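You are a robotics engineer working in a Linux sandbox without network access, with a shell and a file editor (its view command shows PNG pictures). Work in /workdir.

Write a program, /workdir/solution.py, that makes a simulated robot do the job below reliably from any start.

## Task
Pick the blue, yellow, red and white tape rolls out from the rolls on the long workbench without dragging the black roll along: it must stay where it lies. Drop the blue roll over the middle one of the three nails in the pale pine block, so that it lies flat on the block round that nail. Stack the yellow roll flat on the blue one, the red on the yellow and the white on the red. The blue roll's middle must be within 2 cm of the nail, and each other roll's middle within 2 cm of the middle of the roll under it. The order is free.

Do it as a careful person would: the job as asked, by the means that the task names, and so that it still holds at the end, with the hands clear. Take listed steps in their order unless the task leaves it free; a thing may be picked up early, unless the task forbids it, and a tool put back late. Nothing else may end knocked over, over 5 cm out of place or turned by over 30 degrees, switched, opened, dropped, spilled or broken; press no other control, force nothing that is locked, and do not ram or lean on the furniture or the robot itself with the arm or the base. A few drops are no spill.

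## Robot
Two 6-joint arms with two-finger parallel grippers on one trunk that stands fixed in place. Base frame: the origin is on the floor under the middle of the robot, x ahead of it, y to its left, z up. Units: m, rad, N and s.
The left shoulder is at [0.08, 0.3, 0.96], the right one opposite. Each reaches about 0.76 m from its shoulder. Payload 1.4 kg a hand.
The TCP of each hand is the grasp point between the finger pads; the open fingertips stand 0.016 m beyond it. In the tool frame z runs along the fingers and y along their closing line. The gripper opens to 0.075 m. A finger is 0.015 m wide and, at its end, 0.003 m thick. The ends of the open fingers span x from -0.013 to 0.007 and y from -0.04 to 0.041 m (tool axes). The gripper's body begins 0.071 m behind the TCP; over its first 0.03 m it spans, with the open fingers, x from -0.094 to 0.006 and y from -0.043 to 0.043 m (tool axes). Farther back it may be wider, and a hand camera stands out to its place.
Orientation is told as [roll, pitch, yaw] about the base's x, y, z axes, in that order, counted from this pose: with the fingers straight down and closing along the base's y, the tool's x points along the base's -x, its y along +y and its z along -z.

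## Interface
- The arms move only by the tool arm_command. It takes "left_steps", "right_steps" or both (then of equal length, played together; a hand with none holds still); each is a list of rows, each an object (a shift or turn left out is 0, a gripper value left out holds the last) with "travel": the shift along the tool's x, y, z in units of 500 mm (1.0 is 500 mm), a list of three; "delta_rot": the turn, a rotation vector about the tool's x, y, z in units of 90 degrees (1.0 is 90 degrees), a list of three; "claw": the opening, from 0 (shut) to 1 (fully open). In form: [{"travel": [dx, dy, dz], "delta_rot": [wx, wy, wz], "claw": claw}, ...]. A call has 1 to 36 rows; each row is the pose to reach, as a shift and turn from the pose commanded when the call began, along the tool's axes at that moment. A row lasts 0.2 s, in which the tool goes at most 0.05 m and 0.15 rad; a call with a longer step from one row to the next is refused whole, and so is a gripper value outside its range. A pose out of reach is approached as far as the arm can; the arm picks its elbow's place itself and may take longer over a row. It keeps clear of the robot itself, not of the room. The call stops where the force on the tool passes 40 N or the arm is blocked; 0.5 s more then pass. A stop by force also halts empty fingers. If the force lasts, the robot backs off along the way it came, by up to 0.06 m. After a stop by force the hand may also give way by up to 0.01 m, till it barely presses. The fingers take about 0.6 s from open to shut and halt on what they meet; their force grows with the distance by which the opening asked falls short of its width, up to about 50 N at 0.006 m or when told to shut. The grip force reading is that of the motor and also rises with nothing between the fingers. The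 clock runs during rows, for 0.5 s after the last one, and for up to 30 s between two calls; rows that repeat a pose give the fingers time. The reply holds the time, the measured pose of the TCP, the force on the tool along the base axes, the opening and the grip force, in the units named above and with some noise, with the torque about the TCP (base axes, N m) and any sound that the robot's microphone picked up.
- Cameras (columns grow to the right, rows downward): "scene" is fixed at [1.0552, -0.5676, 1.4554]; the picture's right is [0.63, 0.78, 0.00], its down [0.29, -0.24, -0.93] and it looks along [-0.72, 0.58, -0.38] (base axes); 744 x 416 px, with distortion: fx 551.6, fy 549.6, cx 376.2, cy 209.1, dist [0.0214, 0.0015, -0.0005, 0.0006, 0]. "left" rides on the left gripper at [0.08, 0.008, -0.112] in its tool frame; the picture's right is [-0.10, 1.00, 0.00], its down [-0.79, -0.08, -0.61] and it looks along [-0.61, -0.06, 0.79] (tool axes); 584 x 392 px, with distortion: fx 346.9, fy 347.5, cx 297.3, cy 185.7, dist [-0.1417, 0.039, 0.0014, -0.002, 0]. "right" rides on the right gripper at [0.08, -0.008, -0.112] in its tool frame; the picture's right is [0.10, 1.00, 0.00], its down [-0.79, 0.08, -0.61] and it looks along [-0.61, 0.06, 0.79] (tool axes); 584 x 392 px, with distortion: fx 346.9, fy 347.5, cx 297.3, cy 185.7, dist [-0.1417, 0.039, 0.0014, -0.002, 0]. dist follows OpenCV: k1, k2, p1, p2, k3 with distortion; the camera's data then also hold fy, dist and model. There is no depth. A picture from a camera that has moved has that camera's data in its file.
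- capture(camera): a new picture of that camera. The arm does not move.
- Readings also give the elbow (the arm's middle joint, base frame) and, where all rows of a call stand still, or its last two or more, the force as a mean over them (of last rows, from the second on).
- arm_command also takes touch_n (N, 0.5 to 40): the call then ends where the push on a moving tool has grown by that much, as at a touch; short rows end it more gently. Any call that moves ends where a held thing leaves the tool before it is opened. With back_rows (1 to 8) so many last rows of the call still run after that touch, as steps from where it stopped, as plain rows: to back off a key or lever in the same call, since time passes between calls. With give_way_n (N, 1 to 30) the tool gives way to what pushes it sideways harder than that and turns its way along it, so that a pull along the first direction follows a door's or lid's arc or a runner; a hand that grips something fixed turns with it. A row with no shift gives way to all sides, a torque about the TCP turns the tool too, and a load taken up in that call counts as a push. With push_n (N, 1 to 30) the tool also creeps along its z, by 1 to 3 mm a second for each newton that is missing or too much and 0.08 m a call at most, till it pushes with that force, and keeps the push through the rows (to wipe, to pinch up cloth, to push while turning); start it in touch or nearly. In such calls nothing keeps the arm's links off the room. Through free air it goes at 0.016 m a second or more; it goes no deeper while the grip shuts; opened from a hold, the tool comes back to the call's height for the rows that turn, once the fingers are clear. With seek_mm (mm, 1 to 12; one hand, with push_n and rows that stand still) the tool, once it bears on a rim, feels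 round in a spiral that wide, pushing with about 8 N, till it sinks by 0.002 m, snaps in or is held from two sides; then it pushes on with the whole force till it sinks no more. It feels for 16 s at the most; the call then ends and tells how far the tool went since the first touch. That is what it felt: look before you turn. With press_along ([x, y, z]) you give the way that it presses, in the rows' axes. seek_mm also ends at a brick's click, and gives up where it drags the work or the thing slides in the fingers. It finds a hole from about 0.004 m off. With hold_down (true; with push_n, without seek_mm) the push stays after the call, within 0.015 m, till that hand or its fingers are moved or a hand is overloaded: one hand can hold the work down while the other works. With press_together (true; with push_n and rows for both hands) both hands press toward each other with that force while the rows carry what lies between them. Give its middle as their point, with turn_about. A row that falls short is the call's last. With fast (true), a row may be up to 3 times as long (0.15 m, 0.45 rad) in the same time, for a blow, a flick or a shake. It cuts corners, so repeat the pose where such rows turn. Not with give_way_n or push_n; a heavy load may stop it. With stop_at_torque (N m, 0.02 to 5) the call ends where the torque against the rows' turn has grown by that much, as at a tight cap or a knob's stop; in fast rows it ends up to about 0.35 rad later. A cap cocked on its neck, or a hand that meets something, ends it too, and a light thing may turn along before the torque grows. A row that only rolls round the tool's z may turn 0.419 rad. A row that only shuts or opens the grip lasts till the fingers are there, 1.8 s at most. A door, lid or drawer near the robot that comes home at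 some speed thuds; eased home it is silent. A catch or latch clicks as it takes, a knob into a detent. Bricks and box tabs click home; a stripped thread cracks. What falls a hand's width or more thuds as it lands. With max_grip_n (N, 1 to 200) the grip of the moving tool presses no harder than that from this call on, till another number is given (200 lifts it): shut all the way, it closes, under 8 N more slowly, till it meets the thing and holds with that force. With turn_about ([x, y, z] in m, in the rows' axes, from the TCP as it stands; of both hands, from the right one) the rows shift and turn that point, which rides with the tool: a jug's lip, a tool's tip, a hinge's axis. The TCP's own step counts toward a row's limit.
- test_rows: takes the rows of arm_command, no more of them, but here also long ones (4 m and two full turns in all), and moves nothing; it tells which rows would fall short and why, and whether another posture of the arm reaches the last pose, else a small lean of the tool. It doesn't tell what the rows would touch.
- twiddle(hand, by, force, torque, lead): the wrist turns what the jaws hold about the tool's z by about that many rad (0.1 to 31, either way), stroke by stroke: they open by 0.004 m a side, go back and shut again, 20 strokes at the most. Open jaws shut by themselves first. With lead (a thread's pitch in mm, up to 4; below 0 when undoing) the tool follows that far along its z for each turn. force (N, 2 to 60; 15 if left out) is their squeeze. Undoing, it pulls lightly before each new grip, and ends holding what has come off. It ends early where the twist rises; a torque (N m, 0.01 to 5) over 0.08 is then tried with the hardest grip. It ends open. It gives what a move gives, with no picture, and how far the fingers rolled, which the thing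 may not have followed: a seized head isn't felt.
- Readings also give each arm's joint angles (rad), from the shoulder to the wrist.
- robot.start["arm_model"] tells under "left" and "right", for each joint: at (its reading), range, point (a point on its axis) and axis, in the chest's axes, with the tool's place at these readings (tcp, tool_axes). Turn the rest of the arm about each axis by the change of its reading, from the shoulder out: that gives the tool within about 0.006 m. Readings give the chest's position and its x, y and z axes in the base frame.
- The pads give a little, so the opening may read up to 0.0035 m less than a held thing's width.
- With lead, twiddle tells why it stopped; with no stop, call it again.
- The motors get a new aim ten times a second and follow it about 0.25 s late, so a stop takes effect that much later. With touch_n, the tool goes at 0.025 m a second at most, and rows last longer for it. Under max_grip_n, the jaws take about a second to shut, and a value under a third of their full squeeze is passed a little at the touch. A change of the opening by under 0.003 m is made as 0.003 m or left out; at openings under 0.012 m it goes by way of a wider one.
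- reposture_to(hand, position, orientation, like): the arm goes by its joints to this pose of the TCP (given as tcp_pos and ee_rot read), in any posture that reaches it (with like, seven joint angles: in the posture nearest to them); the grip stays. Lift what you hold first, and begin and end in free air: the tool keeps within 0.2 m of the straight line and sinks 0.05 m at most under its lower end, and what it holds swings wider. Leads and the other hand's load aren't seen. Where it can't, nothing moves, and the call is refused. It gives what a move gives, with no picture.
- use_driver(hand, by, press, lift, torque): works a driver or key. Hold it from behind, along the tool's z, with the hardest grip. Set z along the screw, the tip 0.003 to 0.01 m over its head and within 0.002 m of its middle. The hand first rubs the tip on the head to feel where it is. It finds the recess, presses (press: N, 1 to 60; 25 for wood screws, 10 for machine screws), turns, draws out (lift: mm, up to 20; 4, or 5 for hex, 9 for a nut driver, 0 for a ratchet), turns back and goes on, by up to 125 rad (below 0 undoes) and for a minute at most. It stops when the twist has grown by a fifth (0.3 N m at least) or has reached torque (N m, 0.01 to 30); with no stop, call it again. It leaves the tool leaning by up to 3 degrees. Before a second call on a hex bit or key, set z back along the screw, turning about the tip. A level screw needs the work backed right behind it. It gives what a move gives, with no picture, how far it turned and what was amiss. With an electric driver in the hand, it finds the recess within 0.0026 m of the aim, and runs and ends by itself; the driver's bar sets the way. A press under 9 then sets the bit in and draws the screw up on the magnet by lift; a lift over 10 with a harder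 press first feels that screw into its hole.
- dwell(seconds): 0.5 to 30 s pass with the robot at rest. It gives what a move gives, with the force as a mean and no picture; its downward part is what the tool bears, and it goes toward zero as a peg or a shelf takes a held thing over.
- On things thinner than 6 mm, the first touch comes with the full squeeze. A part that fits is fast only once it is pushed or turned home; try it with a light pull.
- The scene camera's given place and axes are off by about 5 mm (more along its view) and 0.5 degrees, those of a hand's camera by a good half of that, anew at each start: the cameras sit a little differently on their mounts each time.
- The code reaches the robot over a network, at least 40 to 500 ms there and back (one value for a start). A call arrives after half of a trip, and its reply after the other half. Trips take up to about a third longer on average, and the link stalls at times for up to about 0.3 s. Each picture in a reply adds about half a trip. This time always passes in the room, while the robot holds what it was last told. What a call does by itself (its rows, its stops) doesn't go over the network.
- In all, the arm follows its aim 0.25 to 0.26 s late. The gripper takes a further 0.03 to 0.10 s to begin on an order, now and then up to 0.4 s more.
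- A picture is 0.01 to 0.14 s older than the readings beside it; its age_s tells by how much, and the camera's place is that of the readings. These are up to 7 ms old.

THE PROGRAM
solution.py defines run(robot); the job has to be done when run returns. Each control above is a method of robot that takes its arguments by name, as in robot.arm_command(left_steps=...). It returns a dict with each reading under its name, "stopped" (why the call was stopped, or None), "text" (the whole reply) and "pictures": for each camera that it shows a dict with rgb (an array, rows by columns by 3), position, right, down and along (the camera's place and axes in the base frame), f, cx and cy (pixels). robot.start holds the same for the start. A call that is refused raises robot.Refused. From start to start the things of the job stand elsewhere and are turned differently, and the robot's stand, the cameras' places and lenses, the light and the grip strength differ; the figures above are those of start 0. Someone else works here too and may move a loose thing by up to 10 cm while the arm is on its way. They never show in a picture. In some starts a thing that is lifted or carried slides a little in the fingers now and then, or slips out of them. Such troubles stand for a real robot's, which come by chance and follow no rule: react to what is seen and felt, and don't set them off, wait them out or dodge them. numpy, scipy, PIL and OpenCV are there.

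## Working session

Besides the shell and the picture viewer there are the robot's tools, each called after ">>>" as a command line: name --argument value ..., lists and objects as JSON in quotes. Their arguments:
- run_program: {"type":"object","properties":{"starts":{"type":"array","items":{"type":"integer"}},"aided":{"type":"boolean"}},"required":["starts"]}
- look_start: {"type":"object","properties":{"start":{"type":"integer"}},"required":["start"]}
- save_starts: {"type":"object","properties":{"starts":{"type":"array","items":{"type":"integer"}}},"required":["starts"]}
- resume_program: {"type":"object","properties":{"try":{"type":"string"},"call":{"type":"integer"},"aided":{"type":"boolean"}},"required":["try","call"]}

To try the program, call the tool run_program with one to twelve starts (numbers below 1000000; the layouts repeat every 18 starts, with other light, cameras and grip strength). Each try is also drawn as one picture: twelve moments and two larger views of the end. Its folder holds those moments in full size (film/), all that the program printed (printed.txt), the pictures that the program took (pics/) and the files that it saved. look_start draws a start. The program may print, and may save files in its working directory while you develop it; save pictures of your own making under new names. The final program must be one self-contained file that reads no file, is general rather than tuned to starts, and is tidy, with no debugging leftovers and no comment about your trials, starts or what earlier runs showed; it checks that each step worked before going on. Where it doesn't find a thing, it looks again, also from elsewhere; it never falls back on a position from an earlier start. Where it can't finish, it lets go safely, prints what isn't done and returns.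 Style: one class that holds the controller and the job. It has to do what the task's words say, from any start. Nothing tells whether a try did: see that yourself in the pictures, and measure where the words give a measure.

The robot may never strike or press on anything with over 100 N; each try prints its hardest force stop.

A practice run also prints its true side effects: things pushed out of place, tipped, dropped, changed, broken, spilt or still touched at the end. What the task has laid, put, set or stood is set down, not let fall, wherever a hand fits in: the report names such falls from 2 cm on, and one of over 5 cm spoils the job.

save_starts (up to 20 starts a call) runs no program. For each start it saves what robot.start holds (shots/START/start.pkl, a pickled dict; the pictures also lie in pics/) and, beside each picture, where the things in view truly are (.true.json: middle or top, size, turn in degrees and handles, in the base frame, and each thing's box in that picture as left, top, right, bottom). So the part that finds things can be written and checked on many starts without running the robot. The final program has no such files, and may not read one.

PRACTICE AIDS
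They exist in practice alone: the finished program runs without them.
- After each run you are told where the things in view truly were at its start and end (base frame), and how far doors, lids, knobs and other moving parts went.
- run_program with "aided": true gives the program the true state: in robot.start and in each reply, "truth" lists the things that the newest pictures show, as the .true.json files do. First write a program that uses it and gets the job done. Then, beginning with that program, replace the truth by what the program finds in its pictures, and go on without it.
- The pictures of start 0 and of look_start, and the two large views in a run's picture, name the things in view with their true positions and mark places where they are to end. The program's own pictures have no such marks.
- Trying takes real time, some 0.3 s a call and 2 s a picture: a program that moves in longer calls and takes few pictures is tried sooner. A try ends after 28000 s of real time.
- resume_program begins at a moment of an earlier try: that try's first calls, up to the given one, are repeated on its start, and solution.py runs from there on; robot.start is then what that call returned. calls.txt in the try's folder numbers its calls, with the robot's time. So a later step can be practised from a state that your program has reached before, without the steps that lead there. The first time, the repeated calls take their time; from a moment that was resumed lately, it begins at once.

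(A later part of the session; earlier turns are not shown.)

```bash
cd /workdir; cat src/b_vision.py; cat src/b_zplan.py
```

```text
# ---------------------------------------------------------------------------------- pictures

def make_view(picture):
    u, _, vt = np.linalg.svd(np.c_[picture["right"], picture["down"], picture["along"]])
    rgb = cv2.GaussianBlur(np.asarray(picture["rgb"], np.float32), (0, 0), 0.7)
    lab = cv2.cvtColor(rgb / 255, cv2.COLOR_RGB2Lab)
    place = np.array(picture["position"], float)
    return SimpleNamespace(
        rgb=rgb, lab=lab, pale=0.5 * lab[..., 0] + lab[..., 2], size=np.array(rgb.shape[1::-1]),
        f=np.array([picture["f"], picture.get("fy", picture["f"])]), c=np.array([picture["cx"], picture["cy"]]),
        k=np.array(picture.get("dist", np.zeros(5))), read_axes=u @ vt, read_eye=place, axes=u @ vt, eye=place,
        hand=np.zeros(rgb.shape[:2], np.uint8), colours=None)


def project(view, points):
    q = (points - view.eye) @ view.axes
    depth = np.maximum(q[..., 2], 1e-3)
    x, y, k = q[..., 0] / depth, q[..., 1] / depth, view.k
    r = np.minimum(x * x + y * y, 3)
    gain = 1 + r * (k[0] + r * (k[1] + r * k[4]))
    return np.stack([x * gain + 2 * k[2] * x * y + k[3] * (r + 2 * x * x),
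                     y * gain + 2 * k[3] * x * y + k[2] * (r + 2 * y * y)], -1) * view.f + view.c


def sample(image, pixels):
    """Interpolated values of an image; zero outside it."""
    flat = np.clip(pixels, -9, 9999).reshape(-1, 2).astype(np.float32)
    rows = np.pad(flat, ((0, 512 - len(flat) % 512), (0, 0))).reshape(-1, 512, 2)
    values = cv2.remap(image, rows, None, cv2.INTER_LINEAR)
    return values.reshape(-1, *image.shape[2:])[:len(flat)].reshape(pixels.shape[:-1] + image.shape[2:])


def in_sight(view, pixels, border=2):
    return ((pixels > border) & (pixels < view.size - 1 - border)).all(-1) & (sample(view.hand, pixels) == 0)


def image_normals(view, points, directions):
    pixels = project(view, points)
    tangents = unit(project(view, points + 1e-4 * directions) - pixels)
    return pixels, tangents[..., ::-1] * [1, -1]


def profiles(image, pixels, normals, offsets):
    """Image values across an edge at each of its samples, averaged a little along it."""
    line = pixels[:, None] + normals[:, None] * offsets[..., None]
    side = normals[:, None, ::-1] * [1, -1]
    return (sample(image, line - side) + sample(image, line) + sample(image, line + side)) / 3


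def tints(view):
    """Each pixel's redness, blueness and lightness, on a log scale."""
    log = np.log(view.rgb + 12)
    return np.stack([log[..., 0] - log[..., 1], log[..., 2] - log[..., 1], log[..., 1]], -1)


def bench_tint(view):
    """The tint of the bench's wood in this view, and how many samples that rests on."""
    pixels = project(view, grid(np.arange(0.5, 0.85, 0.01), np.arange(-0.4, 0.5, 0.01), [BENCH_Z]))
    values = sample(tints(view), pixels[in_sight(view, pixels)])
    values = values[(values[:, 0] > 0.04) & (values[:, 0] < 0.4) & (values[:, 1] < -0.2) & (values[:, 1] > -0.75)]
    return (np.median(values, 0) if len(values) else np.array([0.2, -0.45, 5.1])), len(values)


def colour_maps(view, wood):
    """How much each pixel looks like each roll and like wood, judged against the bench's own tint."""
    (red, blue, light), (wood_red, wood_blue, wood_light) = np.moveaxis(tints(view), -1, 0), wood
    cool, wood_cool = blue - red, min(wood_blue - wood_red, -0.35)
    maps = {"blue": ramp(cool, 0.08, 0.35) * ramp(blue, 0.05, 0.18),
            "red": ramp(red - wood_red, 0.25, 0.5) * ramp(blue + red, -0.1, 0.2),
            "yellow": ramp(wood_blue - blue - 1.5 * np.maximum(red - wood_red, 0), 0.08, 0.26)}
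    plain = 1 - np.maximum.reduce(list(maps.values()))
    maps["white"] = plain * ramp(cool / wood_cool, 0.75, 0.5) * ramp(light - wood_light, -0.45, -0.15)
    maps["black"] = plain * ramp(light - wood_light, -0.5, -0.8) * ramp(cool / wood_cool, 1.2, 0.9)
    maps["wood"] = plain * ramp(cool / wood_cool, 0.45, 0.65) * ramp(red / max(wood_red, 0.08), 0.2, 0.5)
    return {name: (m * (view.hand == 0)).astype(np.float32) for name, m in maps.items()}


# ---------------------------------------------------------------------------------- searching

def roll_scores(view, name, middles, axis, things):
    """How well a roll of this colour would explain the picture at each of the middles."""
    own = view.colours[name]
    cover = np.maximum.reduce([view.colours[other] for other in RADIUS if other != name] + [view.hand > 0])
    inside = np.where(own > 0.5, 2 * own - 1, (2 * own - 1) * (1 - cover)).astype(np.float32)
    outer, bore, half, gap = RADIUS[name], BORE[name], ROLL_H / 2, 0.003

    to_eye = view.eye - middles
    height = to_eye @ axis
    front = unit(to_eye - np.outer(height, axis))
    frame = np.stack([front, np.cross(axis, front), np.outer(np.where(height < 0, -1, 1), axis)], 1)

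    def circle(radius, degrees, levels):
        a = np.radians(degrees)
        return np.vstack([np.c_[radius * np.cos(a), radius * np.sin(a), np.full(len(a), z)] for z in levels])

    def placed(local):
        return middles[:, None] + local @ frame

    arc, whole = np.arange(-70, 71, 20), np.arange(0, 360, 22.5)
    surface = placed(np.r_[circle(outer, np.arange(-75, 76, 15), [-0.6 * half, 0, 0.6 * half]),
                           circle((outer + bore) / 2, whole, [half])])
    far_rim = np.where((np.abs(height) > half + gap)[:, None, None],
                       placed(circle(outer + gap, arc + 180, [half + gap])), placed(circle(outer, arc, [half + gap])))
    around = np.concatenate([far_rim, placed(circle(outer + gap, arc, [-half - gap])),
                             placed(circle(outer + 1.3 * gap, [-88, -80, 80, 88], [-0.5 * half, 0.5 * half]))], 1)
    hole = placed(circle(0.5 * bore, whole[::2], [half]))
    votes = sample(inside, project(view, surface))
    for solid in {"bench", "block"} & set(things):
        votes[behind(surface, view.eye, solid, things[solid])] = 0
    steep = ramp((np.abs(height) - half) / np.linalg.norm(to_eye, axis=1), 0.12, 0.3)
    return (votes.mean(1) - 1.5 * sample(own, project(view, around)).mean(1)
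            - 0.5 * steep * sample(own, project(view, hole)).mean(1))


def search_roll(view, name, middles, axis, things):
    """The best of the middles for this roll, refined, and its score."""
    pixels = project(view, middles)
    half = view.f[0] * RADIUS[name] / np.linalg.norm(middles - view.eye, axis=1) * 0.8
    table = cv2.integral(view.colours[name])
    (u0, v0), (u1, v1) = (np.clip(pixels + s * half[:, None] * [1, 0.6], 0, view.size).astype(int).T for s in (-1, 1))
    filled = (table[v1, u1] - table[v0, u1] - table[v1, u0] + table[v0, u0]) / (2.4 * half ** 2)
    middles = middles[filled > 0.1]
    if not len(middles):
        return None, 0.0
    middles = middles[::1 + len(middles) // 25000]
    best = middles[roll_scores(view, name, middles, axis, things).argmax()]
    for step in (0.003, 0.001):
        middles = best + grid(*[span(2 * step, step)] * 3)
        scores = roll_scores(view, name, middles, axis, things)
        best = middles[scores > scores.max() - 0.015].mean(0)
    return best, scores.max()


def nail_scores(view, feet):
    """How much the picture shows a thin dull pin standing on each of the feet."""
    points = feet[..., None, :] + np.outer(np.linspace(0.2, 0.85, 5), UP) * NAIL_H
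    pixels, normals = image_normals(view, points, UP)
    width = 1.6 + view.f[0] * 0.002 / np.linalg.norm(points - view.eye, axis=-1)
    middle, a, b = (sample(view.pale, pixels + s * normals * width[..., None]) for s in (0, -1, 1))
    dip = (np.minimum(a, b) - middle) / (0.15 * np.maximum(np.minimum(a, b), 30))
    return (np.clip(dip, -0.3, 1) * in_sight(view, pixels, 6)).mean(-1)


def block_edges(block, eye):
    """Samples of the block's edges that face the eye, with their directions."""
    axes = turn(UP * block[3])
    facing = (eye - block[:3]) @ axes
    parts = []
    for i, j, k in ((0, 1, 2), (1, 0, 2), (2, 0, 1)):
        for a, b in grid([-1, 1], [-1, 1]):
            if a * facing[j] > BLOCK[j] / 2 or b * facing[k] > BLOCK[k] / 2:
                middle = block[:3] + axes[:, j] * a * BLOCK[j] / 2 + axes[:, k] * b * BLOCK[k] / 2
                parts.append(along(middle + np.outer([-1, 1], axes[:, i]) * (BLOCK[i] / 2 - 0.003), 0.006))
    return np.vstack([p for p, _ in parts]), np.vstack([d for _, d in parts])


def edge_scores(view, points, directions):
    """How much the picture shows an edge through each point in its direction."""
    pixels, normals = image_normals(view, points, directions)
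    steps = []
    for way in (normals, normals[..., ::-1] * [1, -1]):
        change = sample(view.lab, pixels + 2 * way) - sample(view.lab, pixels - 2 * way)
        steps.append(np.linalg.norm(change, axis=-1))
    return np.clip((steps[0] - steps[1]) / 6, -1, 1) * in_sight(view, pixels, 4)


def block_score(view, block):
    return (nail_scores(view, nail_feet(block)).mean()
            + edge_scores(view, *block_edges(block, view.eye)).mean())


def search_block(view, guess, spread):
    """The block's best pose within the spread of the guess, and its score."""
    step = 0.002
    rim = int(NAIL_PITCH / step) + 1
    xs, ys, zs, yaws = (g + span(s, d) for g, s, d in zip(guess, spread, (step, step, 0.007, 0.035)))
    wide = [np.arange(-rim, len(a) + rim) * step + a[0] for a in (xs, ys)]
    shifts = np.round(NAIL_PITCH / step * np.c_[np.cos(yaws), np.sin(yaws)]).astype(int)
    chosen = [guess]
    for z in zs:
        nails = nail_scores(view, grid(*wide, [z + BLOCK[2] / 2])).reshape(len(wide[0]), -1).astype(np.float32)
        nails += cv2.dilate(nails, np.ones((2, 2), np.uint8))
        sums = np.array([sum(nails[rim + s * i:rim + s * i + len(xs), rim + s * j:rim + s * j + len(ys)]
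                             for s in (-1, 0, 1)) for i, j in shifts])
        for _ in range(min(40, 6 + sums.size // 4000)):
            k, i, j = np.unravel_index(sums.argmax(), sums.shape)
            chosen.append(np.array([xs[i], ys[j], z, yaws[k]]))
            sums[max(k - 2, 0):k + 3, max(i - 3, 0):i + 4, max(j - 3, 0):j + 4] = -9
    chosen.sort(key=lambda block: -block_score(view, block))
    return max((polish_block(view, block) for block in chosen[:3]), key=lambda found: found[1])


def polish_block(view, block):
    """Climbs from a rough pose of the block to the nearest best one."""
    ray = unit(block[:3] - view.eye)
    moves = np.r_[np.diag([1, 1, 1, 10]), [np.r_[ray * 1.5, 0]], [np.r_[unit(ray * [1, 1, 0]) * 1.5, 0]]]
    start, score = block, block_score(view, block)
    for step in (0.004, 0.002, 0.002, 0.001, 0.001):
        for move in np.r_[moves, -moves]:
            trial = block + step * move
            trial_score = block_score(view, trial) if abs(trial[2] - start[2]) < 0.008 else -1
            if trial_score > score:
                block, score = trial, trial_score
    return block, score


def search_bench_edge(view):
    """The bench's front edge as x at y = 0 and its slope, and the score of that line."""
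    lines = grid(np.arange(0.38, 0.66, 0.002), span(0.12, 0.01))
    ys = np.arange(-0.45, 0.45, 0.01)
    top = np.stack(np.broadcast_arrays(lines[:, :1] + lines[:, 1:] * ys, ys, BENCH_Z), -1)
    upper, lower = (project(view, top - UP * (BENCH_THICK + d)) for d in (-0.005, 0.005))
    seen = in_sight(view, upper) & in_sight(view, lower)
    ends = (sample(view.colours["wood"], upper) - sample(view.colours["wood"], lower)) * seen
    crease = edge_scores(view, top, np.array([0.0, 1.0, 0.0]))
    scores = (ends + 0.4 * crease).sum(1) / np.maximum(seen.sum(1), 25)
    return lines[scores.argmax()], scores.max()


# ---------------------------------------------------------------------------------- contour fitting

def roll_contour(name, roll, eye):
    """Samples of the roll's outline and bore as the eye sees them: points, directions, outward ways."""
    axis = roll_axis(roll)
    height = (eye - roll[:3]) @ axis
    axis, height = axis * np.sign(height + 1e-9), abs(height)
    flat = eye - roll[:3] - axis * height
    front = unit(flat)
    side = np.cross(axis, front)
    edge = np.arccos(min(RADIUS[name] / np.linalg.norm(flat), 0.9))
    near, far = np.linspace(-edge, edge, 27)[1:-1], np.linspace(edge, 2 * np.pi - edge, 27)[1:-1]
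    half = ROLL_H / 2 - BEVEL
    parts = []

    def rim(angles, radius, level, lean, bevel):
        radial = np.outer(np.cos(angles), front) + np.outer(np.sin(angles), side)
        points, directions = roll[:3] + radius * radial + level * axis, np.cross(axis, radial)
        outward = unit(np.cross(directions, points - eye))
        outward *= np.sign((outward * (radial * lean[0] + axis * lean[1])).sum(1))[:, None]
        parts.append((points + bevel * outward, directions, outward))

    rim(near, RADIUS[name] - BEVEL, -half, (1, -1), BEVEL)
    rim(far if height > half else near, RADIUS[name] - BEVEL, half, (1, 1), BEVEL)
    if height - half > 0.12 * np.linalg.norm(flat):
        rim(np.arange(24) * np.pi / 12, BORE[name], ROLL_H / 2, (-1, 0), 0)
    for angle in (-edge, edge):
        radial = np.cos(angle) * front + np.sin(angle) * side
        points = roll[:3] + RADIUS[name] * radial + np.outer(np.linspace(-0.85, 0.85, 12) * half, axis)
        parts.append((points, np.tile(axis, (12, 1)), np.tile(radial, (12, 1))))
    return [np.vstack(column) for column in zip(*parts)]


def best_offsets(strength, offsets, reach):
    """Where each profile peaks, favouring the expected place, and how far that peak is trusted."""
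    index = (strength * np.exp(-0.5 * (offsets / reach) ** 2)).argmax(1)
    peak = np.take_along_axis(strength, index[:, None], 1)[:, 0]
    return offsets[index], np.clip(peak, 0, 1) * (np.abs(offsets[index]) < reach - 0.1)


def hidden(points, eye, name, things):
    return np.logical_or.reduce([behind(points, eye, other, things[other]) for other in things if other != name])


def match_contour(view, name, things, reach, zoom):
    """Pairs the visible samples of a thing with the picture, whose pixels count as this much finer.

    Returns their points, image normals, the offsets at which the picture shows them, and weights.
    """
    thing, offsets = things[name], span(reach, 0.25)
    if name == "block":
        points, directions = block_edges(thing, view.eye)
        pins = (nail_feet(thing)[:, None] + np.outer(np.linspace(0.12, 0.8, 12), UP) * NAIL_H).reshape(-1, 3)
        is_pin = np.arange(len(points) + len(pins)) >= len(points)
        points, directions = np.r_[points, pins], np.r_[directions, np.tile(UP, (len(pins), 1))]
        pixels, normals = image_normals(view, points, directions)
    else:
        points, directions, outward = roll_contour(name, thing, view.eye)
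        pixels, normals = image_normals(view, points, directions)
        normals *= np.sign(((project(view, points + 1e-4 * outward) - pixels) * normals).sum(1))[:, None]
    margin = normals * (reach * zoom + 1)
    seen = in_sight(view, pixels + margin) & in_sight(view, pixels - margin) & ~hidden(points, view.eye, name, things)
    points, pixels, normals = points[seen], pixels[seen], normals[seen]

    def across(image, shift):
        return profiles(image, pixels, normals, offsets * zoom + shift)

    step = np.linalg.norm(across(view.lab, 0.75 * zoom) - across(view.lab, -0.75 * zoom), axis=-1)
    if name == "block":
        strength, is_pin = step / 8, is_pin[seen]
        width = 1.2 + view.f[0] * 0.0015 / np.linalg.norm(points - view.eye, axis=1, keepdims=True)
        core = sum(across(view.pale, s * width) for s in (-0.3, 0, 0.3)) / 3
        a, b = (across(view.pale, s * (width + 0.5)) for s in (-1, 1))
        strength[is_pin] = np.maximum((a + b) / 2 - core - 0.3 * np.abs(a - b), 0)[is_pin] / 6
        found, weights = best_offsets(strength, offsets, reach)
        return points, normals, found, weights * np.where(is_pin, 1.5, 0.6)
    contrast = across(view.colours[name], -2.5 * zoom) - across(view.colours[name], 2.5 * zoom)
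    return (points, normals, *best_offsets(step / 8 * np.clip(contrast + 0.15, 0.1, 0.8) / 0.8, offsets, reach))


def pixel_gradient(view, points, normals):
    """How far each point's image moves along its normal when the point moves along x, y and z."""
    moved = project(view, points[:, None] + 1e-5 * np.eye(3)) - project(view, points)[:, None]
    return (moved * normals[:, None]).sum(-1) / 1e-5


def camera_jacobian(view, points, gradient):
    return np.c_[-np.cross(points - view.eye, gradient) @ view.axes, -gradient]


def state_jacobian(view, camera, name, thing, points, gradient):
    """The gradient of each point's measure with respect to the whole filter state."""
    jacobian = np.zeros((len(points), STATE_SIZE))
    jacobian[:, SLOT[camera]] = camera_jacobian(view, points, gradient)
    spin = np.cross(points - thing[:3], gradient)
    jacobian[:, SLOT[name]] = np.c_[gradient, spin[:, 2:] if name == "block" else spin[:, :2]]
    return jacobian


def finger_points(points, opening, side):
    return (points + [0, opening / 2, 0]) * [1, side, 1]


def fit_mount(views, given):
    """The camera's true pose on its hand, from the outline of the open fingers in these views."""
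    parts = [along(finger_points(FINGER_OUTLINE, FULL_OPEN, side)[::side], 0.002) for side in (-1, 1)]
    points, directions = np.vstack([p for p, _ in parts]), np.vstack([d for _, d in parts])
    view = SimpleNamespace(**{**vars(views[0]), "eye": given[0], "axes": given[1]})
    pixels, normals = image_normals(view, points, directions)
    tips = project(view, np.array([[0, -0.04, 0], [0, 0.04, 0]]))
    if (normals * (pixels - tips[(points[:, 1] > 0).astype(int)])).sum() < 0:
        directions = -directions
    pale = np.mean([v.pale for v in views], 0)
    prior = np.diag(1 / np.array([0.005] * 3 + [0.003] * 3) ** 2)
    error = np.zeros(6)
    for reach in (18, 14, 10, 7, 5, 3, 2, 2):
        pixels, normals = image_normals(view, points, directions)
        offsets = span(reach, 0.25)
        rise = profiles(pale, pixels, normals, offsets + 0.75) - profiles(pale, pixels, normals, offsets - 0.75)
        found, weights = best_offsets(rise / 10, offsets, reach)
        weights /= 1 + (found / (0.3 * reach)) ** 2
        jacobian = camera_jacobian(view, points, pixel_gradient(view, points, normals))
        error += np.linalg.solve(prior + jacobian.T * weights @ jacobian, jacobian.T @ (weights * found) - prior @ error)
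        view.eye, view.axes = given[0] + error[3:], given[1] @ turn(error[:3])
    return (view.eye, view.axes), weights.mean()


def hand_mask(view, mount, opening, margin):
    """The pixels that the camera's own gripper covers."""
    local = SimpleNamespace(**{**vars(view), "eye": mount[0], "axes": mount[1]})
    shapes = [finger_points(np.r_[FINGER_OUTLINE, FINGER_ROOT], opening, side) for side in (-1, 1)]
    shapes.append(np.array([[0.006, -0.064, -0.062], [0.006, 0.064, -0.062], [0, 0.064, -0.1], [0, -0.064, -0.1]]))
    mask = np.zeros_like(view.hand)
    for shape in shapes:
        cv2.fillPoly(mask, [np.round(project(local, along(np.r_[shape, shape[:1]], 0.003)[0])).astype(np.int32)], 1)
    return cv2.dilate(mask, cv2.getStructuringElement(cv2.MORPH_ELLIPSE, (2 * margin + 1,) * 2))


# ---------------------------------------------------------------------------------- reach and clearance

def lean_axes(heading, lean):
    """Tool axes for fingers that point along the heading and lean this far from straight down."""
    return turn(np.multiply.outer(heading, UP)) @ turn(np.multiply.outer(lean, [0, -1, 0])) @ TOOL_DOWN


def reach_slack(base, places, axes):
    """How much farther (m) the arm that stands at base could stretch at these poses of its tool."""
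    wrist = places - axes @ WRIST - base
    pitch = np.arctan2((axes[..., 2] * unit(wrist * [1, 1, 0])).sum(-1), axes[..., 2, 2]) % (2 * np.pi)
    out = np.linalg.norm(wrist[..., :2], axis=-1) - SHOULDER_OUT - WRIST_LINK * np.sin(pitch)
    rise = wrist[..., 2] - WRIST_LINK * np.cos(pitch)
    length = np.hypot(out, rise)
    bend = np.arccos(np.clip((FOREARM ** 2 + length ** 2 - UPPER_ARM ** 2) / (2 * FOREARM * length), -1, 1))
    wrist_bend = pitch - np.arctan2(out, rise) - bend - FOREARM_CRANK
    return np.minimum(UPPER_ARM + FOREARM - length, 0.2 * (WRIST_RANGE - np.abs(wrist_bend)))


def hand_shape():
    """The open hand as balls: tool x, y, z, radius, and the room wanted round each when gripping."""
    z = np.array([0.016, 0.008, 0, -0.008, -0.016, -0.026, -0.036, -0.048, -0.06])
    thick = np.interp(z, [-0.06, -0.028, -0.006, 0.016], [0.025, 0.015, 0.007, 0.003])
    finger = [[0.006, FULL_OPEN / 2 + s * t, level, 0] for level, t in zip(z, thick) for s in (0, 1)]
    finger += [[-0.005, 0.039, 0.016, 0], [-0.015, 0.04, 0.006, 0], [-0.027, 0.042, -0.012, 0]]
    body = grid([-0.004], span(0.05, 0.0167), [-0.076, -0.095, -0.115, -0.14], [0.01])
    camera = np.r_[grid([0.02, 0.04, 0.06], [0], [-0.112], [0.012]), grid([0.08], [-0.008, 0.008], [-0.112], [CAMERA_RADIUS])]
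    balls = np.r_[finger, np.array(finger) * [1, -1, 1, 1], body, camera]
    return np.c_[balls, np.interp(balls[:, 2], [-0.11, 0.008], [0.013, 0.004])]


HAND_SHAPE = hand_shape()


def roll_shape(name, offset, axis):
    """A roll that is held at this offset and axis, as balls like those of the hand."""
    across = unit(np.cross(axis, [0, 1, 0]))
    angles = np.arange(12) * np.pi / 6
    ring = np.outer(np.cos(angles), across) + np.outer(np.sin(angles), np.cross(axis, across))
    middles = offset + np.r_[ring * (RADIUS[name] - 0.007), ring[::4] * 0.01]
    return np.c_[middles, np.full((len(middles), 2), [ROLL_H / 2, 0.004])]


def outside(*gaps):
    """Distance to a solid from the distances beyond each pair of its faces; below 0 inside it."""
    return np.sqrt(sum(np.maximum(gap, 0) ** 2 for gap in gaps)) + np.minimum(np.maximum.reduce(gaps), 0)


def distance_to(points, name, thing):
    if name == "bench":
        return outside(thing[0] + thing[1] * points[..., 1] - points[..., 0], points[..., 2] - BENCH_Z)
    if name == "block":
        x, y, z = np.moveaxis((points - thing[:3]) @ turn(UP * thing[3]), -1, 0)
        x, y = np.abs(x), np.abs(y)
        nails = outside(np.hypot(np.minimum(x, np.abs(x - NAIL_PITCH)), y) - 0.004, z - BLOCK[2] / 2 - NAIL_H)
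        return np.minimum(outside(x - BLOCK[0] / 2, y - BLOCK[1] / 2, z - BLOCK[2] / 2), nails)
    x, y, z = np.moveaxis((points - thing[:3]) @ turn([thing[3], thing[4], 0]), -1, 0)
    return outside(np.hypot(x, y) - RADIUS[name] - 0.002, np.abs(z) - ROLL_H / 2) - (0 if name in ORDER else 0.003)


def clearances(shape, places, axes, obstacles):
    """The free room round each ball of the shape at each pose of the tool."""
    points = places[..., None, :] + shape[:, :3] @ np.swapaxes(axes, -1, -2)
    return np.minimum.reduce([distance_to(points, *item) for item in obstacles.items()]) - shape[:, 3]


def grip_poses(roll, headings, leans):
    """Tool poses that take the roll across its middle, with the fingertips just above its foot."""
    tilt = turn([roll[3], roll[4], 0])
    height = TIP_GAP - ROLL_H / 2 + 0.016 * np.cos(leans) + 0.006 * np.sin(leans)
    offsets = np.stack([-GRIP_AHEAD * np.cos(headings), -GRIP_AHEAD * np.sin(headings), height], -1)
    return roll[:3] + offsets @ tilt.T, tilt @ lean_axes(headings, leans)


def cheapest_way(places, costs):
    """Indices of the cheapest chain of neighbours through a lattice, from [0, 0, 0] to [-1, 0, 0]."""
    index = np.arange(costs.size).reshape(costs.shape)
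    padded = np.pad(index, 1, constant_values=-1)
    pairs = np.vstack([np.c_[index.ravel(), np.roll(padded, step, (0, 1, 2))[1:-1, 1:-1, 1:-1].ravel()]
                       for step in grid(*[[-1, 0, 1]] * 3) if step.any()])
    a, b = pairs[pairs[:, 1] >= 0].T
    places, costs = places.reshape(-1, 3), costs.ravel()
    weights = (np.linalg.norm(places[a] - places[b], axis=1) + 0.002) * (costs[a] + costs[b])
    before = dijkstra(coo_matrix((weights, (a, b)), (costs.size,) * 2), indices=0, return_predecessors=True)[1]
    way = [index[-1, 0, 0]]
    while way[-1]:
        way.append(before[way[-1]])
    return way[::-1]
```

```bash
cd /workdir; grep -n -v "cmd " runs/010_start0/notes.txt | grep -n -B12 -A8 SETBACK | cut -c1-230; grep plan runs/010_start0/notes.txt
```

```text
158-245:[133] gap 6.9
159-247:[134] gap 4.0
160-249:[135] gap 0.1
161-252:[138] look l blo:u100/51/46,e48/51/46 blu:u100/34/95 yel:u100/27/71,e14/27/0 whi:u100/100/87 bla:u100/100/83
162-253:[138]    err blo[3 0 0] blu[3 2 0] yel[3 1 0] red[2 1 0] whi[2 2 0] bla[2 3 0] cam [-2.4  1.7 -1.1] [-1. -4.  2.]
163-254:[138] plan white right [48. 12.] None 0.95 0.95
164-255:[138] travel left 15 room 0.054 slack 0.037
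165-257:[139] travel right 20 room 0.023 slack 0.039
166-259:[141] look r blo!:u100/39/34,e33/39/33 blu:u100/46/88 yel:u100/59/89 red:u100/64/96 whi:u100/100/75 bla:u100/95/86
167-260:[141]    err blo[3 0 0] blu[3 2 0] yel[3 1 0] red[2 1 0] whi[3 2 0] bla[2 2 0] cam [-1.5  0.8 -0.5] [-2. -3.  1.]
168-262:[143] look r blo:u100/27/46,e51/27/45 blu:u100/47/76 yel:u100/42/72,e37/42/72,n45/42/83 red:u100/34/83 whi:u100/100/74,e78/100/74,n77/100/69 bla:u100/89/77
169-263:[143]    err blo[4 1 0] blu[3 1 0] yel[17 -6  1] red[3 0 0] whi[3 1 0] bla[2 2 0] cam [-1.7  1.1 -0.5] [-4. -3.  1.]
170:264:[143] SETBACK the yellow one has moved
171-267:[146] look r blo:u100/34/40,e37/34/41 blu:u100/49/61,e64/49/60,n66/49/55 yel:u100/39/69,e82/39/70 red:u100/66/91 whi:u100/100/78 bla:u100/100/84
172-268:[146]    err blo[4 0 0] blu[4 1 0] yel[ 5 -1  1] red[3 0 1] whi[3 1 0] bla[2 2 0] cam [-1.6  0.7 -0.5] [-2. -2.  0.]
173-269:[146] plan white right [48. 12.] None 0.95 0.95
174-270:[146] travel right 3 room 0.046 slack 0.058
175-272:[148] look r blo!:u100/33/34,e39/33/34 blu:u100/45/85 yel:u100/41/85 red:u100/61/95 whi:u100/100/77 bla:u100/100/83
176-273:[148]    err blo[4 0 0] blu[4 1 1] yel[5 0 1] red[3 0 1] whi[4 1 0] bla[2 2 0] cam [-1.7  0.8 -0.4] [-3. -1.  1.]
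177-275:[150] look r blo!:u100/29/45,e36/29/53 blu:u100/49/91 yel!:u100/34/47,e45/34/47 red:u100/32/57,e39/32/56 whi:u100/100/71,e65/100/70,n64/100/66 bla:u100/79/85
178-276:[150]    err blo[4 0 0] blu[3 0 0] yel[5 0 1] red[3 1 1] whi[5 2 0] bla[2 2 0] cam [-1.7  0.9 -0.6] [-1. -0.  0.]
[12] plan blue right [55. 38.] None 0.98 0.98
[34] plan yellow right [53. 37.] None 0.98 0.98
[55] plan red left [ 45. -23.] [0.52608414 0.21682888 0.9395     0.         0.        ] 0.91 0.45
[83] plan red right [65. 48.] None 0.56 0.56
[113] plan white left [ 42. -61.] [0.52528032 0.05606405 0.9395     0.         0.        ] 0.94 0.83
[138] plan white right [48. 12.] None 0.95 0.95
[146] plan white right [48. 12.] None 0.95 0.95
```

>>> run_program --starts '[1,2,4,5,6,7]' --aided true

```text
start 1: the program ran to its end; ended at 207 s after 166 calls; force stops 0; side effects: none; picture: runs/011_start1/film.png
truly, at the start (base frame, m): tape roll middle [0.56, 0.188, 0.977], turned -180.0 degrees; pine block middle [0.56, -0.012, 0.96], turned -177.0 degrees; tape roll middle [0.555, 0.18, 0.958], turned 180.0 degrees; tape roll middle [0.604, 0.165, 0.939], turned -180.0 degrees; tape roll middle [0.549, 0.155, 0.939], turned -180.0 degrees; tape roll middle [0.57, 0.23, 0.939], turned -180.0 degrees; third started nail middle [0.49, -0.016, 0.995], slid to 0.0 (shut 0.0, open 0.023); second started nail middle [0.56, -0.012, 0.995], slid to 0.0 (shut 0.0, open 0.023); hex key middle [0.683, -0.336, 0.706], turned -92.0 degrees; hex key middle [0.683, -0.215, 0.706], turned -89.0 degrees; hex key drawer middle [0.699, -0.31, 0.72], slid to 0.0 (shut 0.0, open 0.296); flat file middle [0.737, 0.35, 0.943], turned -89.0 degrees
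truly, at the end (base frame, m): tape roll middle [0.561, -0.015, 0.999], turned 162.0 degrees; pine block middle [0.56, -0.012, 0.96], turned -177.0 degrees; tape roll middle [0.563, -0.018, 1.018], turned -159.0 degrees; tape roll middle [0.564, -0.021, 1.037], turned 178.0 degrees; tape roll middle [0.564, -0.022, 1.056], turned 120.0 degrees; tape roll middle [0.57, 0.23, 0.939], turned 180.0 degrees; third started nail middle [0.49, -0.016, 0.995], slid to 0.0 (shut 0.0, open 0.023); flat file middle [0.737, 0.35, 0.943], turned -89.0 degrees; first started nail middle [0.63, -0.008, 0.995], slid to 0.0 (shut 0.0, open 0.023); flat screwdriver middle [0.792, 0.355, 0.943], turned -91.0 degrees
truly, parts that move: third started nail slides from 0 (shut) to 23 (open) mm: 0 at the start, 0 to 0 on the way, 0 at the end; second started nail slides from 0 (shut) to 23 (open) mm: 0 at the start, 0 to 0 on the way, 0 at the end; hex key drawer slides from 0 (shut) to 296 (open) mm: 0 at the start, 0 to 0 on the way, 0 at the end; first started nail slides from 0 (shut) to 23 (open) mm: 0 at the start, 0 to 0 on the way, 0 at the end; second slotted screw turns from 0 (shut) to 720 (open) degrees: 0 at the start, 0 to 0 on the way, 0 at the end; first slotted screw turns from 0 (shut) to 720 (open) degrees: 0 at the start, 0 to 0 on the way, 0 at the end
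the blue one has moved
the blue one has moved
the white roll isn't where it was
done
calls 167 cpu 22

start 2: the program ran to its end; ended at 491 s after 462 calls; force stops 0; side effects: tape roll is still touched; picture: runs/011_start2/film.png
truly, at the start (base frame, m): tape roll middle [0.61, 0.088, 0.977], turned -180.0 degrees; pine block middle [0.604, -0.116, 0.96], turned -148.0 degrees; tape roll middle [0.605, 0.08, 0.958], turned 180.0 degrees; tape roll middle [0.654, 0.065, 0.939], turned -180.0 degrees; tape roll middle [0.599, 0.055, 0.939], turned -180.0 degrees; tape roll middle [0.62, 0.13, 0.939], turned -180.0 degrees; second started nail middle [0.604, -0.116, 0.995], slid to 0.0 (shut 0.0, open 0.023); first started nail middle [0.663, -0.079, 0.995], slid to 0.0 (shut 0.0, open 0.023); bench vice spindle handle middle [0.382, 0.695, 0.966], turned to -0.0 degrees (shut 0.0, open 4320.0); hex key drawer middle [0.749, -0.41, 0.72], slid to 0.0 (shut 0.0, open 0.296); flat file middle [0.787, 0.25, 0.943], turned -89.0 degrees; bench vice moving jaw middle [0.52, 0.695, 1.025], slid to -0.0 (shut 0.0, open 0.072); drill bit drawer middle [0.749, -0.41, 0.627], slid to 0.0 (shut 0.0, open 0.296)
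truly, at the end (base frame, m): tape roll middle [0.606, -0.116, 0.999], turned 171.0 degrees; pine block middle [0.604, -0.116, 0.96], turned -148.0 degrees; tape roll middle [0.604, -0.117, 1.018], turned 167.0 degrees; tape roll middle [0.608, -0.116, 1.037], turned 167.0 degrees; tape roll middle [0.57, -0.023, 0.955], turned 167.0 degrees; first started nail middle [0.663, -0.079, 0.995], slid to 0.0 (shut 0.0, open 0.023); third started nail middle [0.545, -0.153, 0.995], slid to 0.0 (shut 0.0, open 0.023); tape roll middle [0.62, 0.13, 0.939], turned 180.0 degrees; flat file middle [0.787, 0.25, 0.943], turned -89.0 degrees; marked plate middle [0.885, -0.01, 0.932], turned -95.0 degrees; flat screwdriver middle [0.842, 0.255, 0.943], turned -91.0 degrees; sanding block middle [0.915, -0.16, 0.945], turned -87.0 degrees; bench vice spindle handle middle [0.382, 0.695, 0.966], turned to -0.0 degrees (shut 0.0, open 4320.0); bench vice moving jaw middle [0.52, 0.695, 1.025], slid to -0.0 (shut 0.0, open 0.072); centre punch middle [0.873, 0.29, 0.936], turned -88.0 degrees; lapped plates middle [1.0, 0.0, 0.935], turned -88.0 degrees
truly, parts that move: second started nail slides from 0 (shut) to 23 (open) mm: 0 at the start, 0 to 0 on the way, 0 at the end; first started nail slides from 0 (shut) to 23 (open) mm: 0 at the start, 0 to 0 on the way, 0 at the end; bench vice spindle handle turns from 0 (shut) to 4320 (open) degrees: -0 at the start, -0 to -0 on the way, -0 at the end; hex key drawer slides from 0 (shut) to 296 (open) mm: 0 at the start, 0 to 0 on the way, 0 at the end; bench vice moving jaw slides from 0 (shut) to 72 (open) mm: -0 at the start, -0 to -0 on the way, -0 at the end; drill bit drawer slides from 0 (shut) to 296 (open) mm: 0 at the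 start, 0 to 0 on the way, 0 at the end; third started nail slides from 0 (shut) to 23 (open) mm: 0 at the start, 0 to 0 on the way, 0 at the end; second slotted screw turns from 0 (shut) to 720 (open) degrees: 0 at the start, 0 to 0 on the way, 0 at the end
the block one isn't where it was
the blue one has moved
the blue one has moved
the white roll isn't where it was
the white roll isn't where it was
the white roll isn't where it was
the white roll isn't where it was
the white roll isn't where it was
the white roll isn't where it was
the white roll isn't where it was
the white roll isn't where it was
the white roll isn't where it was
the white roll isn't where it was
the white roll isn't where it was
the white roll isn't where it was
the white roll isn't where it was
the white roll isn't where it was
the white roll isn't where it was
the white roll isn't where it was
the white roll isn't where it was
the white roll isn't where it was
the white roll isn't where it was
the white roll isn't where it was
the white roll isn't where it was
the white roll isn't where it was
the white roll doesn't sit in the fingers as it did
calls 463 cpu 47

start 4: the program ran to its end; ended at 328 s after 207 calls; force stops 0; side effects: none; picture: runs/011_start4/film.png
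truly, at the start (base frame, m): tape roll middle [0.56, 0.138, 0.977], turned -180.0 degrees; pine block middle [0.558, -0.062, 0.96], turned 126.0 degrees; tape roll middle [0.555, 0.13, 0.958], turned 180.0 degrees; tape roll middle [0.604, 0.115, 0.939], turned -180.0 degrees; tape roll middle [0.549, 0.105, 0.939], turned -180.0 degrees; tape roll middle [0.57, 0.18, 0.939], turned -180.0 degrees; first started nail middle [0.599, -0.119, 0.995], slid to 0.0 (shut 0.0, open 0.023); second started nail middle [0.558, -0.062, 0.995], slid to 0.0 (shut 0.0, open 0.023); third started nail middle [0.517, -0.005, 0.995], slid to 0.0 (shut 0.0, open 0.023); hex key middle [0.683, -0.265, 0.706], turned -89.0 degrees; hex key middle [0.683, -0.386, 0.706], turned -92.0 degrees; hex key drawer middle [0.699, -0.36, 0.72], slid to 0.0 (shut 0.0, open 0.296); flat file middle [0.737, 0.3, 0.943], turned -89.0 degrees
truly, at the end (base frame, m): tape roll middle [0.559, -0.059, 0.999], turned 171.0 degrees; pine block middle [0.558, -0.062, 0.96], turned 126.0 degrees; tape roll middle [0.56, -0.06, 1.018], turned 174.0 degrees; tape roll middle [0.56, -0.062, 1.037], turned 175.0 degrees; tape roll middle [0.561, -0.063, 1.056], turned -125.0 degrees; tape roll middle [0.57, 0.18, 0.939], turned 180.0 degrees; first started nail middle [0.599, -0.119, 0.995], slid to 0.0 (shut 0.0, open 0.023); third started nail middle [0.517, -0.005, 0.995], slid to 0.0 (shut 0.0, open 0.023); flat file middle [0.737, 0.3, 0.943], turned -89.0 degrees; flat screwdriver middle [0.792, 0.305, 0.943], turned -91.0 degrees
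truly, parts that move: first started nail slides from 0 (shut) to 23 (open) mm: 0 at the start, 0 to 0 on the way, 0 at the end; second started nail slides from 0 (shut) to 23 (open) mm: 0 at the start, 0 to 0 on the way, 0 at the end; third started nail slides from 0 (shut) to 23 (open) mm: 0 at the start, 0 to 0 on the way, 0 at the end; hex key drawer slides from 0 (shut) to 296 (open) mm: 0 at the start, 0 to 0 on the way, 0 at the end; second slotted screw turns from 0 (shut) to 720 (open) degrees: 0 at the start, 0 to 0 on the way, 0 at the end; drill bit drawer slides from 0 (shut) to 296 (open) mm: 0 at the start, 0 to 0 on the way, 0 at the end; first slotted screw turns from 0 (shut) to 720 (open) degrees: 0 at the start, 0 to 0 on the way, 0 at the end
the block one isn't where it was
the white roll isn't where it was
the blue one has moved
done
calls 208 cpu 23

start 5: the program ran to its end; ended at 573 s after 412 calls; force stops 0; side effects: none; picture: runs/011_start5/film.png
truly, at the start (base frame, m): tape roll middle [0.61, 0.088, 0.977], turned -180.0 degrees; pine block middle [0.617, -0.111, 0.96], turned -83.0 degrees; tape roll middle [0.605, 0.08, 0.958], turned 180.0 degrees; tape roll middle [0.654, 0.065, 0.939], turned -180.0 degrees; tape roll middle [0.599, 0.055, 0.939], turned -180.0 degrees; third started nail middle [0.625, -0.18, 0.995], slid to 0.0 (shut 0.0, open 0.023); tape roll middle [0.62, 0.13, 0.939], turned -180.0 degrees; second started nail middle [0.617, -0.111, 0.995], slid to 0.0 (shut 0.0, open 0.023); first started nail middle [0.609, -0.042, 0.995], slid to 0.0 (shut 0.0, open 0.023); hex key drawer middle [0.749, -0.41, 0.72], slid to 0.0 (shut 0.0, open 0.296); flat file middle [0.787, 0.25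, 0.943], turned -89.0 degrees; drill bit drawer middle [0.749, -0.41, 0.627], slid to 0.0 (shut 0.0, open 0.296)
truly, at the end (base frame, m): tape roll middle [0.623, -0.111, 0.999], turned 165.0 degrees; pine block middle [0.617, -0.111, 0.96], turned -83.0 degrees; tape roll middle [0.624, -0.111, 1.018], turned 171.0 degrees; tape roll middle [0.626, -0.11, 1.037], turned 170.0 degrees; tape roll middle [0.57, 0.057, 0.939], turned -147.0 degrees; tape roll middle [0.617, 0.131, 0.939], turned 180.0 degrees; first started nail middle [0.608, -0.042, 0.995], slid to 0.0 (shut 0.0, open 0.023); third started nail middle [0.626, -0.181, 0.995], slid to 0.0 (shut 0.0, open 0.023); flat file middle [0.787, 0.25, 0.943], turned -89.0 degrees; flat screwdriver middle [0.842, 0.255, 0.943], turned -91.0 degrees; marked plate middle [0.885, -0.01, 0.932], turned -95.0 degrees; centre punch middle [0.873, 0.29, 0.936], turned -88.0 degrees; sanding block middle [0.915, -0.16, 0.945], turned -87.0 degrees; second slotted screw middle [0.98, 0.2, 0.965], turned to 0.0 degrees (shut 0.0, open 720.0); lapped plates middle [1.0, 0.0, 0.935], turned -88.0 degrees; hinge board middle [0.98, 0.23, 0.947], turned -90.0 degrees
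truly, parts that move: third started nail slides from 0 (shut) to 23 (open) mm: 0 at the start, 0 to 0 on the way, 0 at the end; second started nail slides from 0 (shut) to 23 (open) mm: 0 at the start, 0 to 0 on the way, 0 at the end; first started nail slides from 0 (shut) to 23 (open) mm: 0 at the start, 0 to 0 on the way, 0 at the end; hex key drawer slides from 0 (shut) to 296 (open) mm: 0 at the start, 0 to 0 on the way, 0 at the end; drill bit drawer slides from 0 (shut) to 296 (open) mm: 0 at the start, 0 to 0 on the way, 0 at the end; bench vice moving jaw slides from 0 (shut) to 72 (open) mm: -0 at the start, -0 to -0 on the way, -0 at the end; first slotted screw turns from 0 (shut) to 720 (open) degrees: 0 at the start, 0 to 0 on the way, 0 at the end; second slotted screw turns from 0 (shut) to 720 (open) degrees: 0 at the start, 0 to 0 on the way, 0 at the end
the blue one has moved
the blue one has moved
the blue one has moved
the red roll isn't where it was
the blue one has moved
the white roll isn't where it was
the black one has moved
the white roll isn't where it was
the white roll isn't where it was
the white roll isn't where it was
the black one has moved
the white roll isn't where it was
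the white roll isn't where it was
the black one has moved
the black one has moved
the black one has moved
the white roll isn't where it was
the black one has moved
the white roll isn't where it was
the white roll isn't where it was
the white roll isn't where it was
the black one has moved
the white roll isn't where it was
calls 413 cpu 63

start 6: the program ran to its end; ended at 252 s after 209 calls; force stops 0; side effects: none; picture: runs/011_start6/film.png
truly, at the start (base frame, m): tape roll middle [0.56, 0.138, 0.977], turned -180.0 degrees; pine block middle [0.561, -0.061, 0.96], turned -9.0 degrees; tape roll middle [0.555, 0.13, 0.958], turned 180.0 degrees; tape roll middle [0.604, 0.115, 0.939], turned -180.0 degrees; tape roll middle [0.549, 0.105, 0.939], turned -180.0 degrees; tape roll middle [0.57, 0.18, 0.939], turned -180.0 degrees; first started nail middle [0.492, -0.05, 0.995], slid to 0.0 (shut 0.0, open 0.023); second started nail middle [0.561, -0.061, 0.995], slid to 0.0 (shut 0.0, open 0.023); hex key middle [0.683, -0.265, 0.706], turned -89.0 degrees; third started nail middle [0.63, -0.072, 0.995], slid to 0.0 (shut 0.0, open 0.023); hex key middle [0.683, -0.386, 0.706], turned -92.0 degrees; hex key drawer middle [0.699, -0.36, 0.72], slid to 0.0 (shut 0.0, open 0.296); flat file middle [0.737, 0.3, 0.943], turned -89.0 degrees
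truly, at the end (base frame, m): tape roll middle [0.564, -0.065, 0.999], turned 173.0 degrees; pine block middle [0.561, -0.061, 0.96], turned -9.0 degrees; tape roll middle [0.563, -0.063, 1.018], turned 175.0 degrees; tape roll middle [0.565, -0.067, 1.037], turned 175.0 degrees; tape roll middle [0.566, -0.066, 1.056], turned 175.0 degrees; tape roll middle [0.57, 0.18, 0.939], turned 180.0 degrees; first started nail middle [0.492, -0.05, 0.995], slid to 0.0 (shut 0.0, open 0.023); third started nail middle [0.63, -0.072, 0.995], slid to 0.0 (shut 0.0, open 0.023); flat file middle [0.737, 0.3, 0.943], turned -89.0 degrees; flat screwdriver middle [0.792, 0.305, 0.943], turned -91.0 degrees
truly, parts that move: first started nail slides from 0 (shut) to 23 (open) mm: 0 at the start, 0 to 0 on the way, 0 at the end; second started nail slides from 0 (shut) to 23 (open) mm: 0 at the start, 0 to 0 on the way, 0 at the end; third started nail slides from 0 (shut) to 23 (open) mm: 0 at the start, 0 to 0 on the way, 0 at the end; hex key drawer slides from 0 (shut) to 296 (open) mm: 0 at the start, 0 to 0 on the way, 0 at the end; second slotted screw turns from 0 (shut) to 720 (open) degrees: 0 at the start, 0 to 0 on the way, 0 at the end; first slotted screw turns from 0 (shut) to 720 (open) degrees: 0 at the start, 0 to 0 on the way, 0 at the end
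the white roll isn't where it was
done
calls 210 cpu 22

start 7: the program ran to its end; ended at 289 s after 173 calls; force stops 0; side effects: none; picture: runs/011_start7/film.png
truly, at the start (base frame, m): tape roll middle [0.56, 0.088, 0.977], turned -180.0 degrees; pine block middle [0.565, -0.11, 0.96], turned 131.0 degrees; tape roll middle [0.555, 0.08, 0.958], turned 180.0 degrees; tape roll middle [0.604, 0.065, 0.939], turned -180.0 degrees; tape roll middle [0.549, 0.055, 0.939], turned -180.0 degrees; tape roll middle [0.57, 0.13, 0.939], turned -180.0 degrees; second started nail middle [0.565, -0.11, 0.995], slid to 0.0 (shut 0.0, open 0.023); third started nail middle [0.519, -0.057, 0.995], slid to 0.0 (shut 0.0, open 0.023); first started nail middle [0.611, -0.163, 0.995], slid to 0.0 (shut 0.0, open 0.023); bench vice spindle handle middle [0.332, 0.695, 0.966], turned to -0.0 degrees (shut 0.0, open 4320.0); hex key middle [0.683, -0.315, 0.706], turned -89.0 degrees; hex key drawer middle [0.699, -0.41, 0.72], slid to 0.0 (shut 0.0, open 0.296)
truly, at the end (base frame, m): tape roll middle [0.563, -0.111, 0.999], turned 167.0 degrees; pine block middle [0.565, -0.11, 0.96], turned 131.0 degrees; tape roll middle [0.561, -0.112, 1.018], turned 167.0 degrees; tape roll middle [0.566, -0.116, 1.037], turned 171.0 degrees; tape roll middle [0.569, -0.117, 1.056], turned -136.0 degrees; first started nail middle [0.611, -0.163, 0.995], slid to 0.0 (shut 0.0, open 0.023); third started nail middle [0.519, -0.057, 0.995], slid to 0.0 (shut 0.0, open 0.023); tape roll middle [0.57, 0.13, 0.939], turned -180.0 degrees; flat file middle [0.737, 0.25, 0.943], turned -89.0 degrees; bench vice moving jaw middle [0.47, 0.695, 1.025],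 slid to -0.0 (shut 0.0, open 0.072); bench vice spindle handle middle [0.332, 0.695, 0.966], turned to -0.0 degrees (shut 0.0, open 4320.0); bench vice swivel body middle [0.566, 0.695, 1.017], turned to 0.0 degrees (shut -45.0, open 45.0); flat screwdriver middle [0.792, 0.255, 0.943], turned -91.0 degrees
truly, parts that move: second started nail slides from 0 (shut) to 23 (open) mm: 0 at the start, 0 to 0 on the way, 0 at the end; third started nail slides from 0 (shut) to 23 (open) mm: 0 at the start, 0 to 0 on the way, 0 at the end; first started nail slides from 0 (shut) to 23 (open) mm: 0 at the start, 0 to 0 on the way, 0 at the end; bench vice spindle handle turns from 0 (shut) to 4320 (open) degrees: -0 at the start, -0 to -0 on the way, -0 at the end; hex key drawer slides from 0 (shut) to 296 (open) mm: 0 at the start, 0 to 0 on the way, 0 at the end; bench vice moving jaw slides from 0 (shut) to 72 (open) mm: -0 at the start, -0 to -0 on the way, -0 at the end; bench vice swivel body turns from -45 (shut) to 45 (open) degrees: 0 at the start, 0 to 0 on the way, 0 at the end; second slotted screw turns from 0 (shut) to 720 (open) degrees: 0 at the start, 0 to 0 on the way, 0 at the end
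the yellow one has moved
the yellow one has moved
done
calls 174 cpu 24
```

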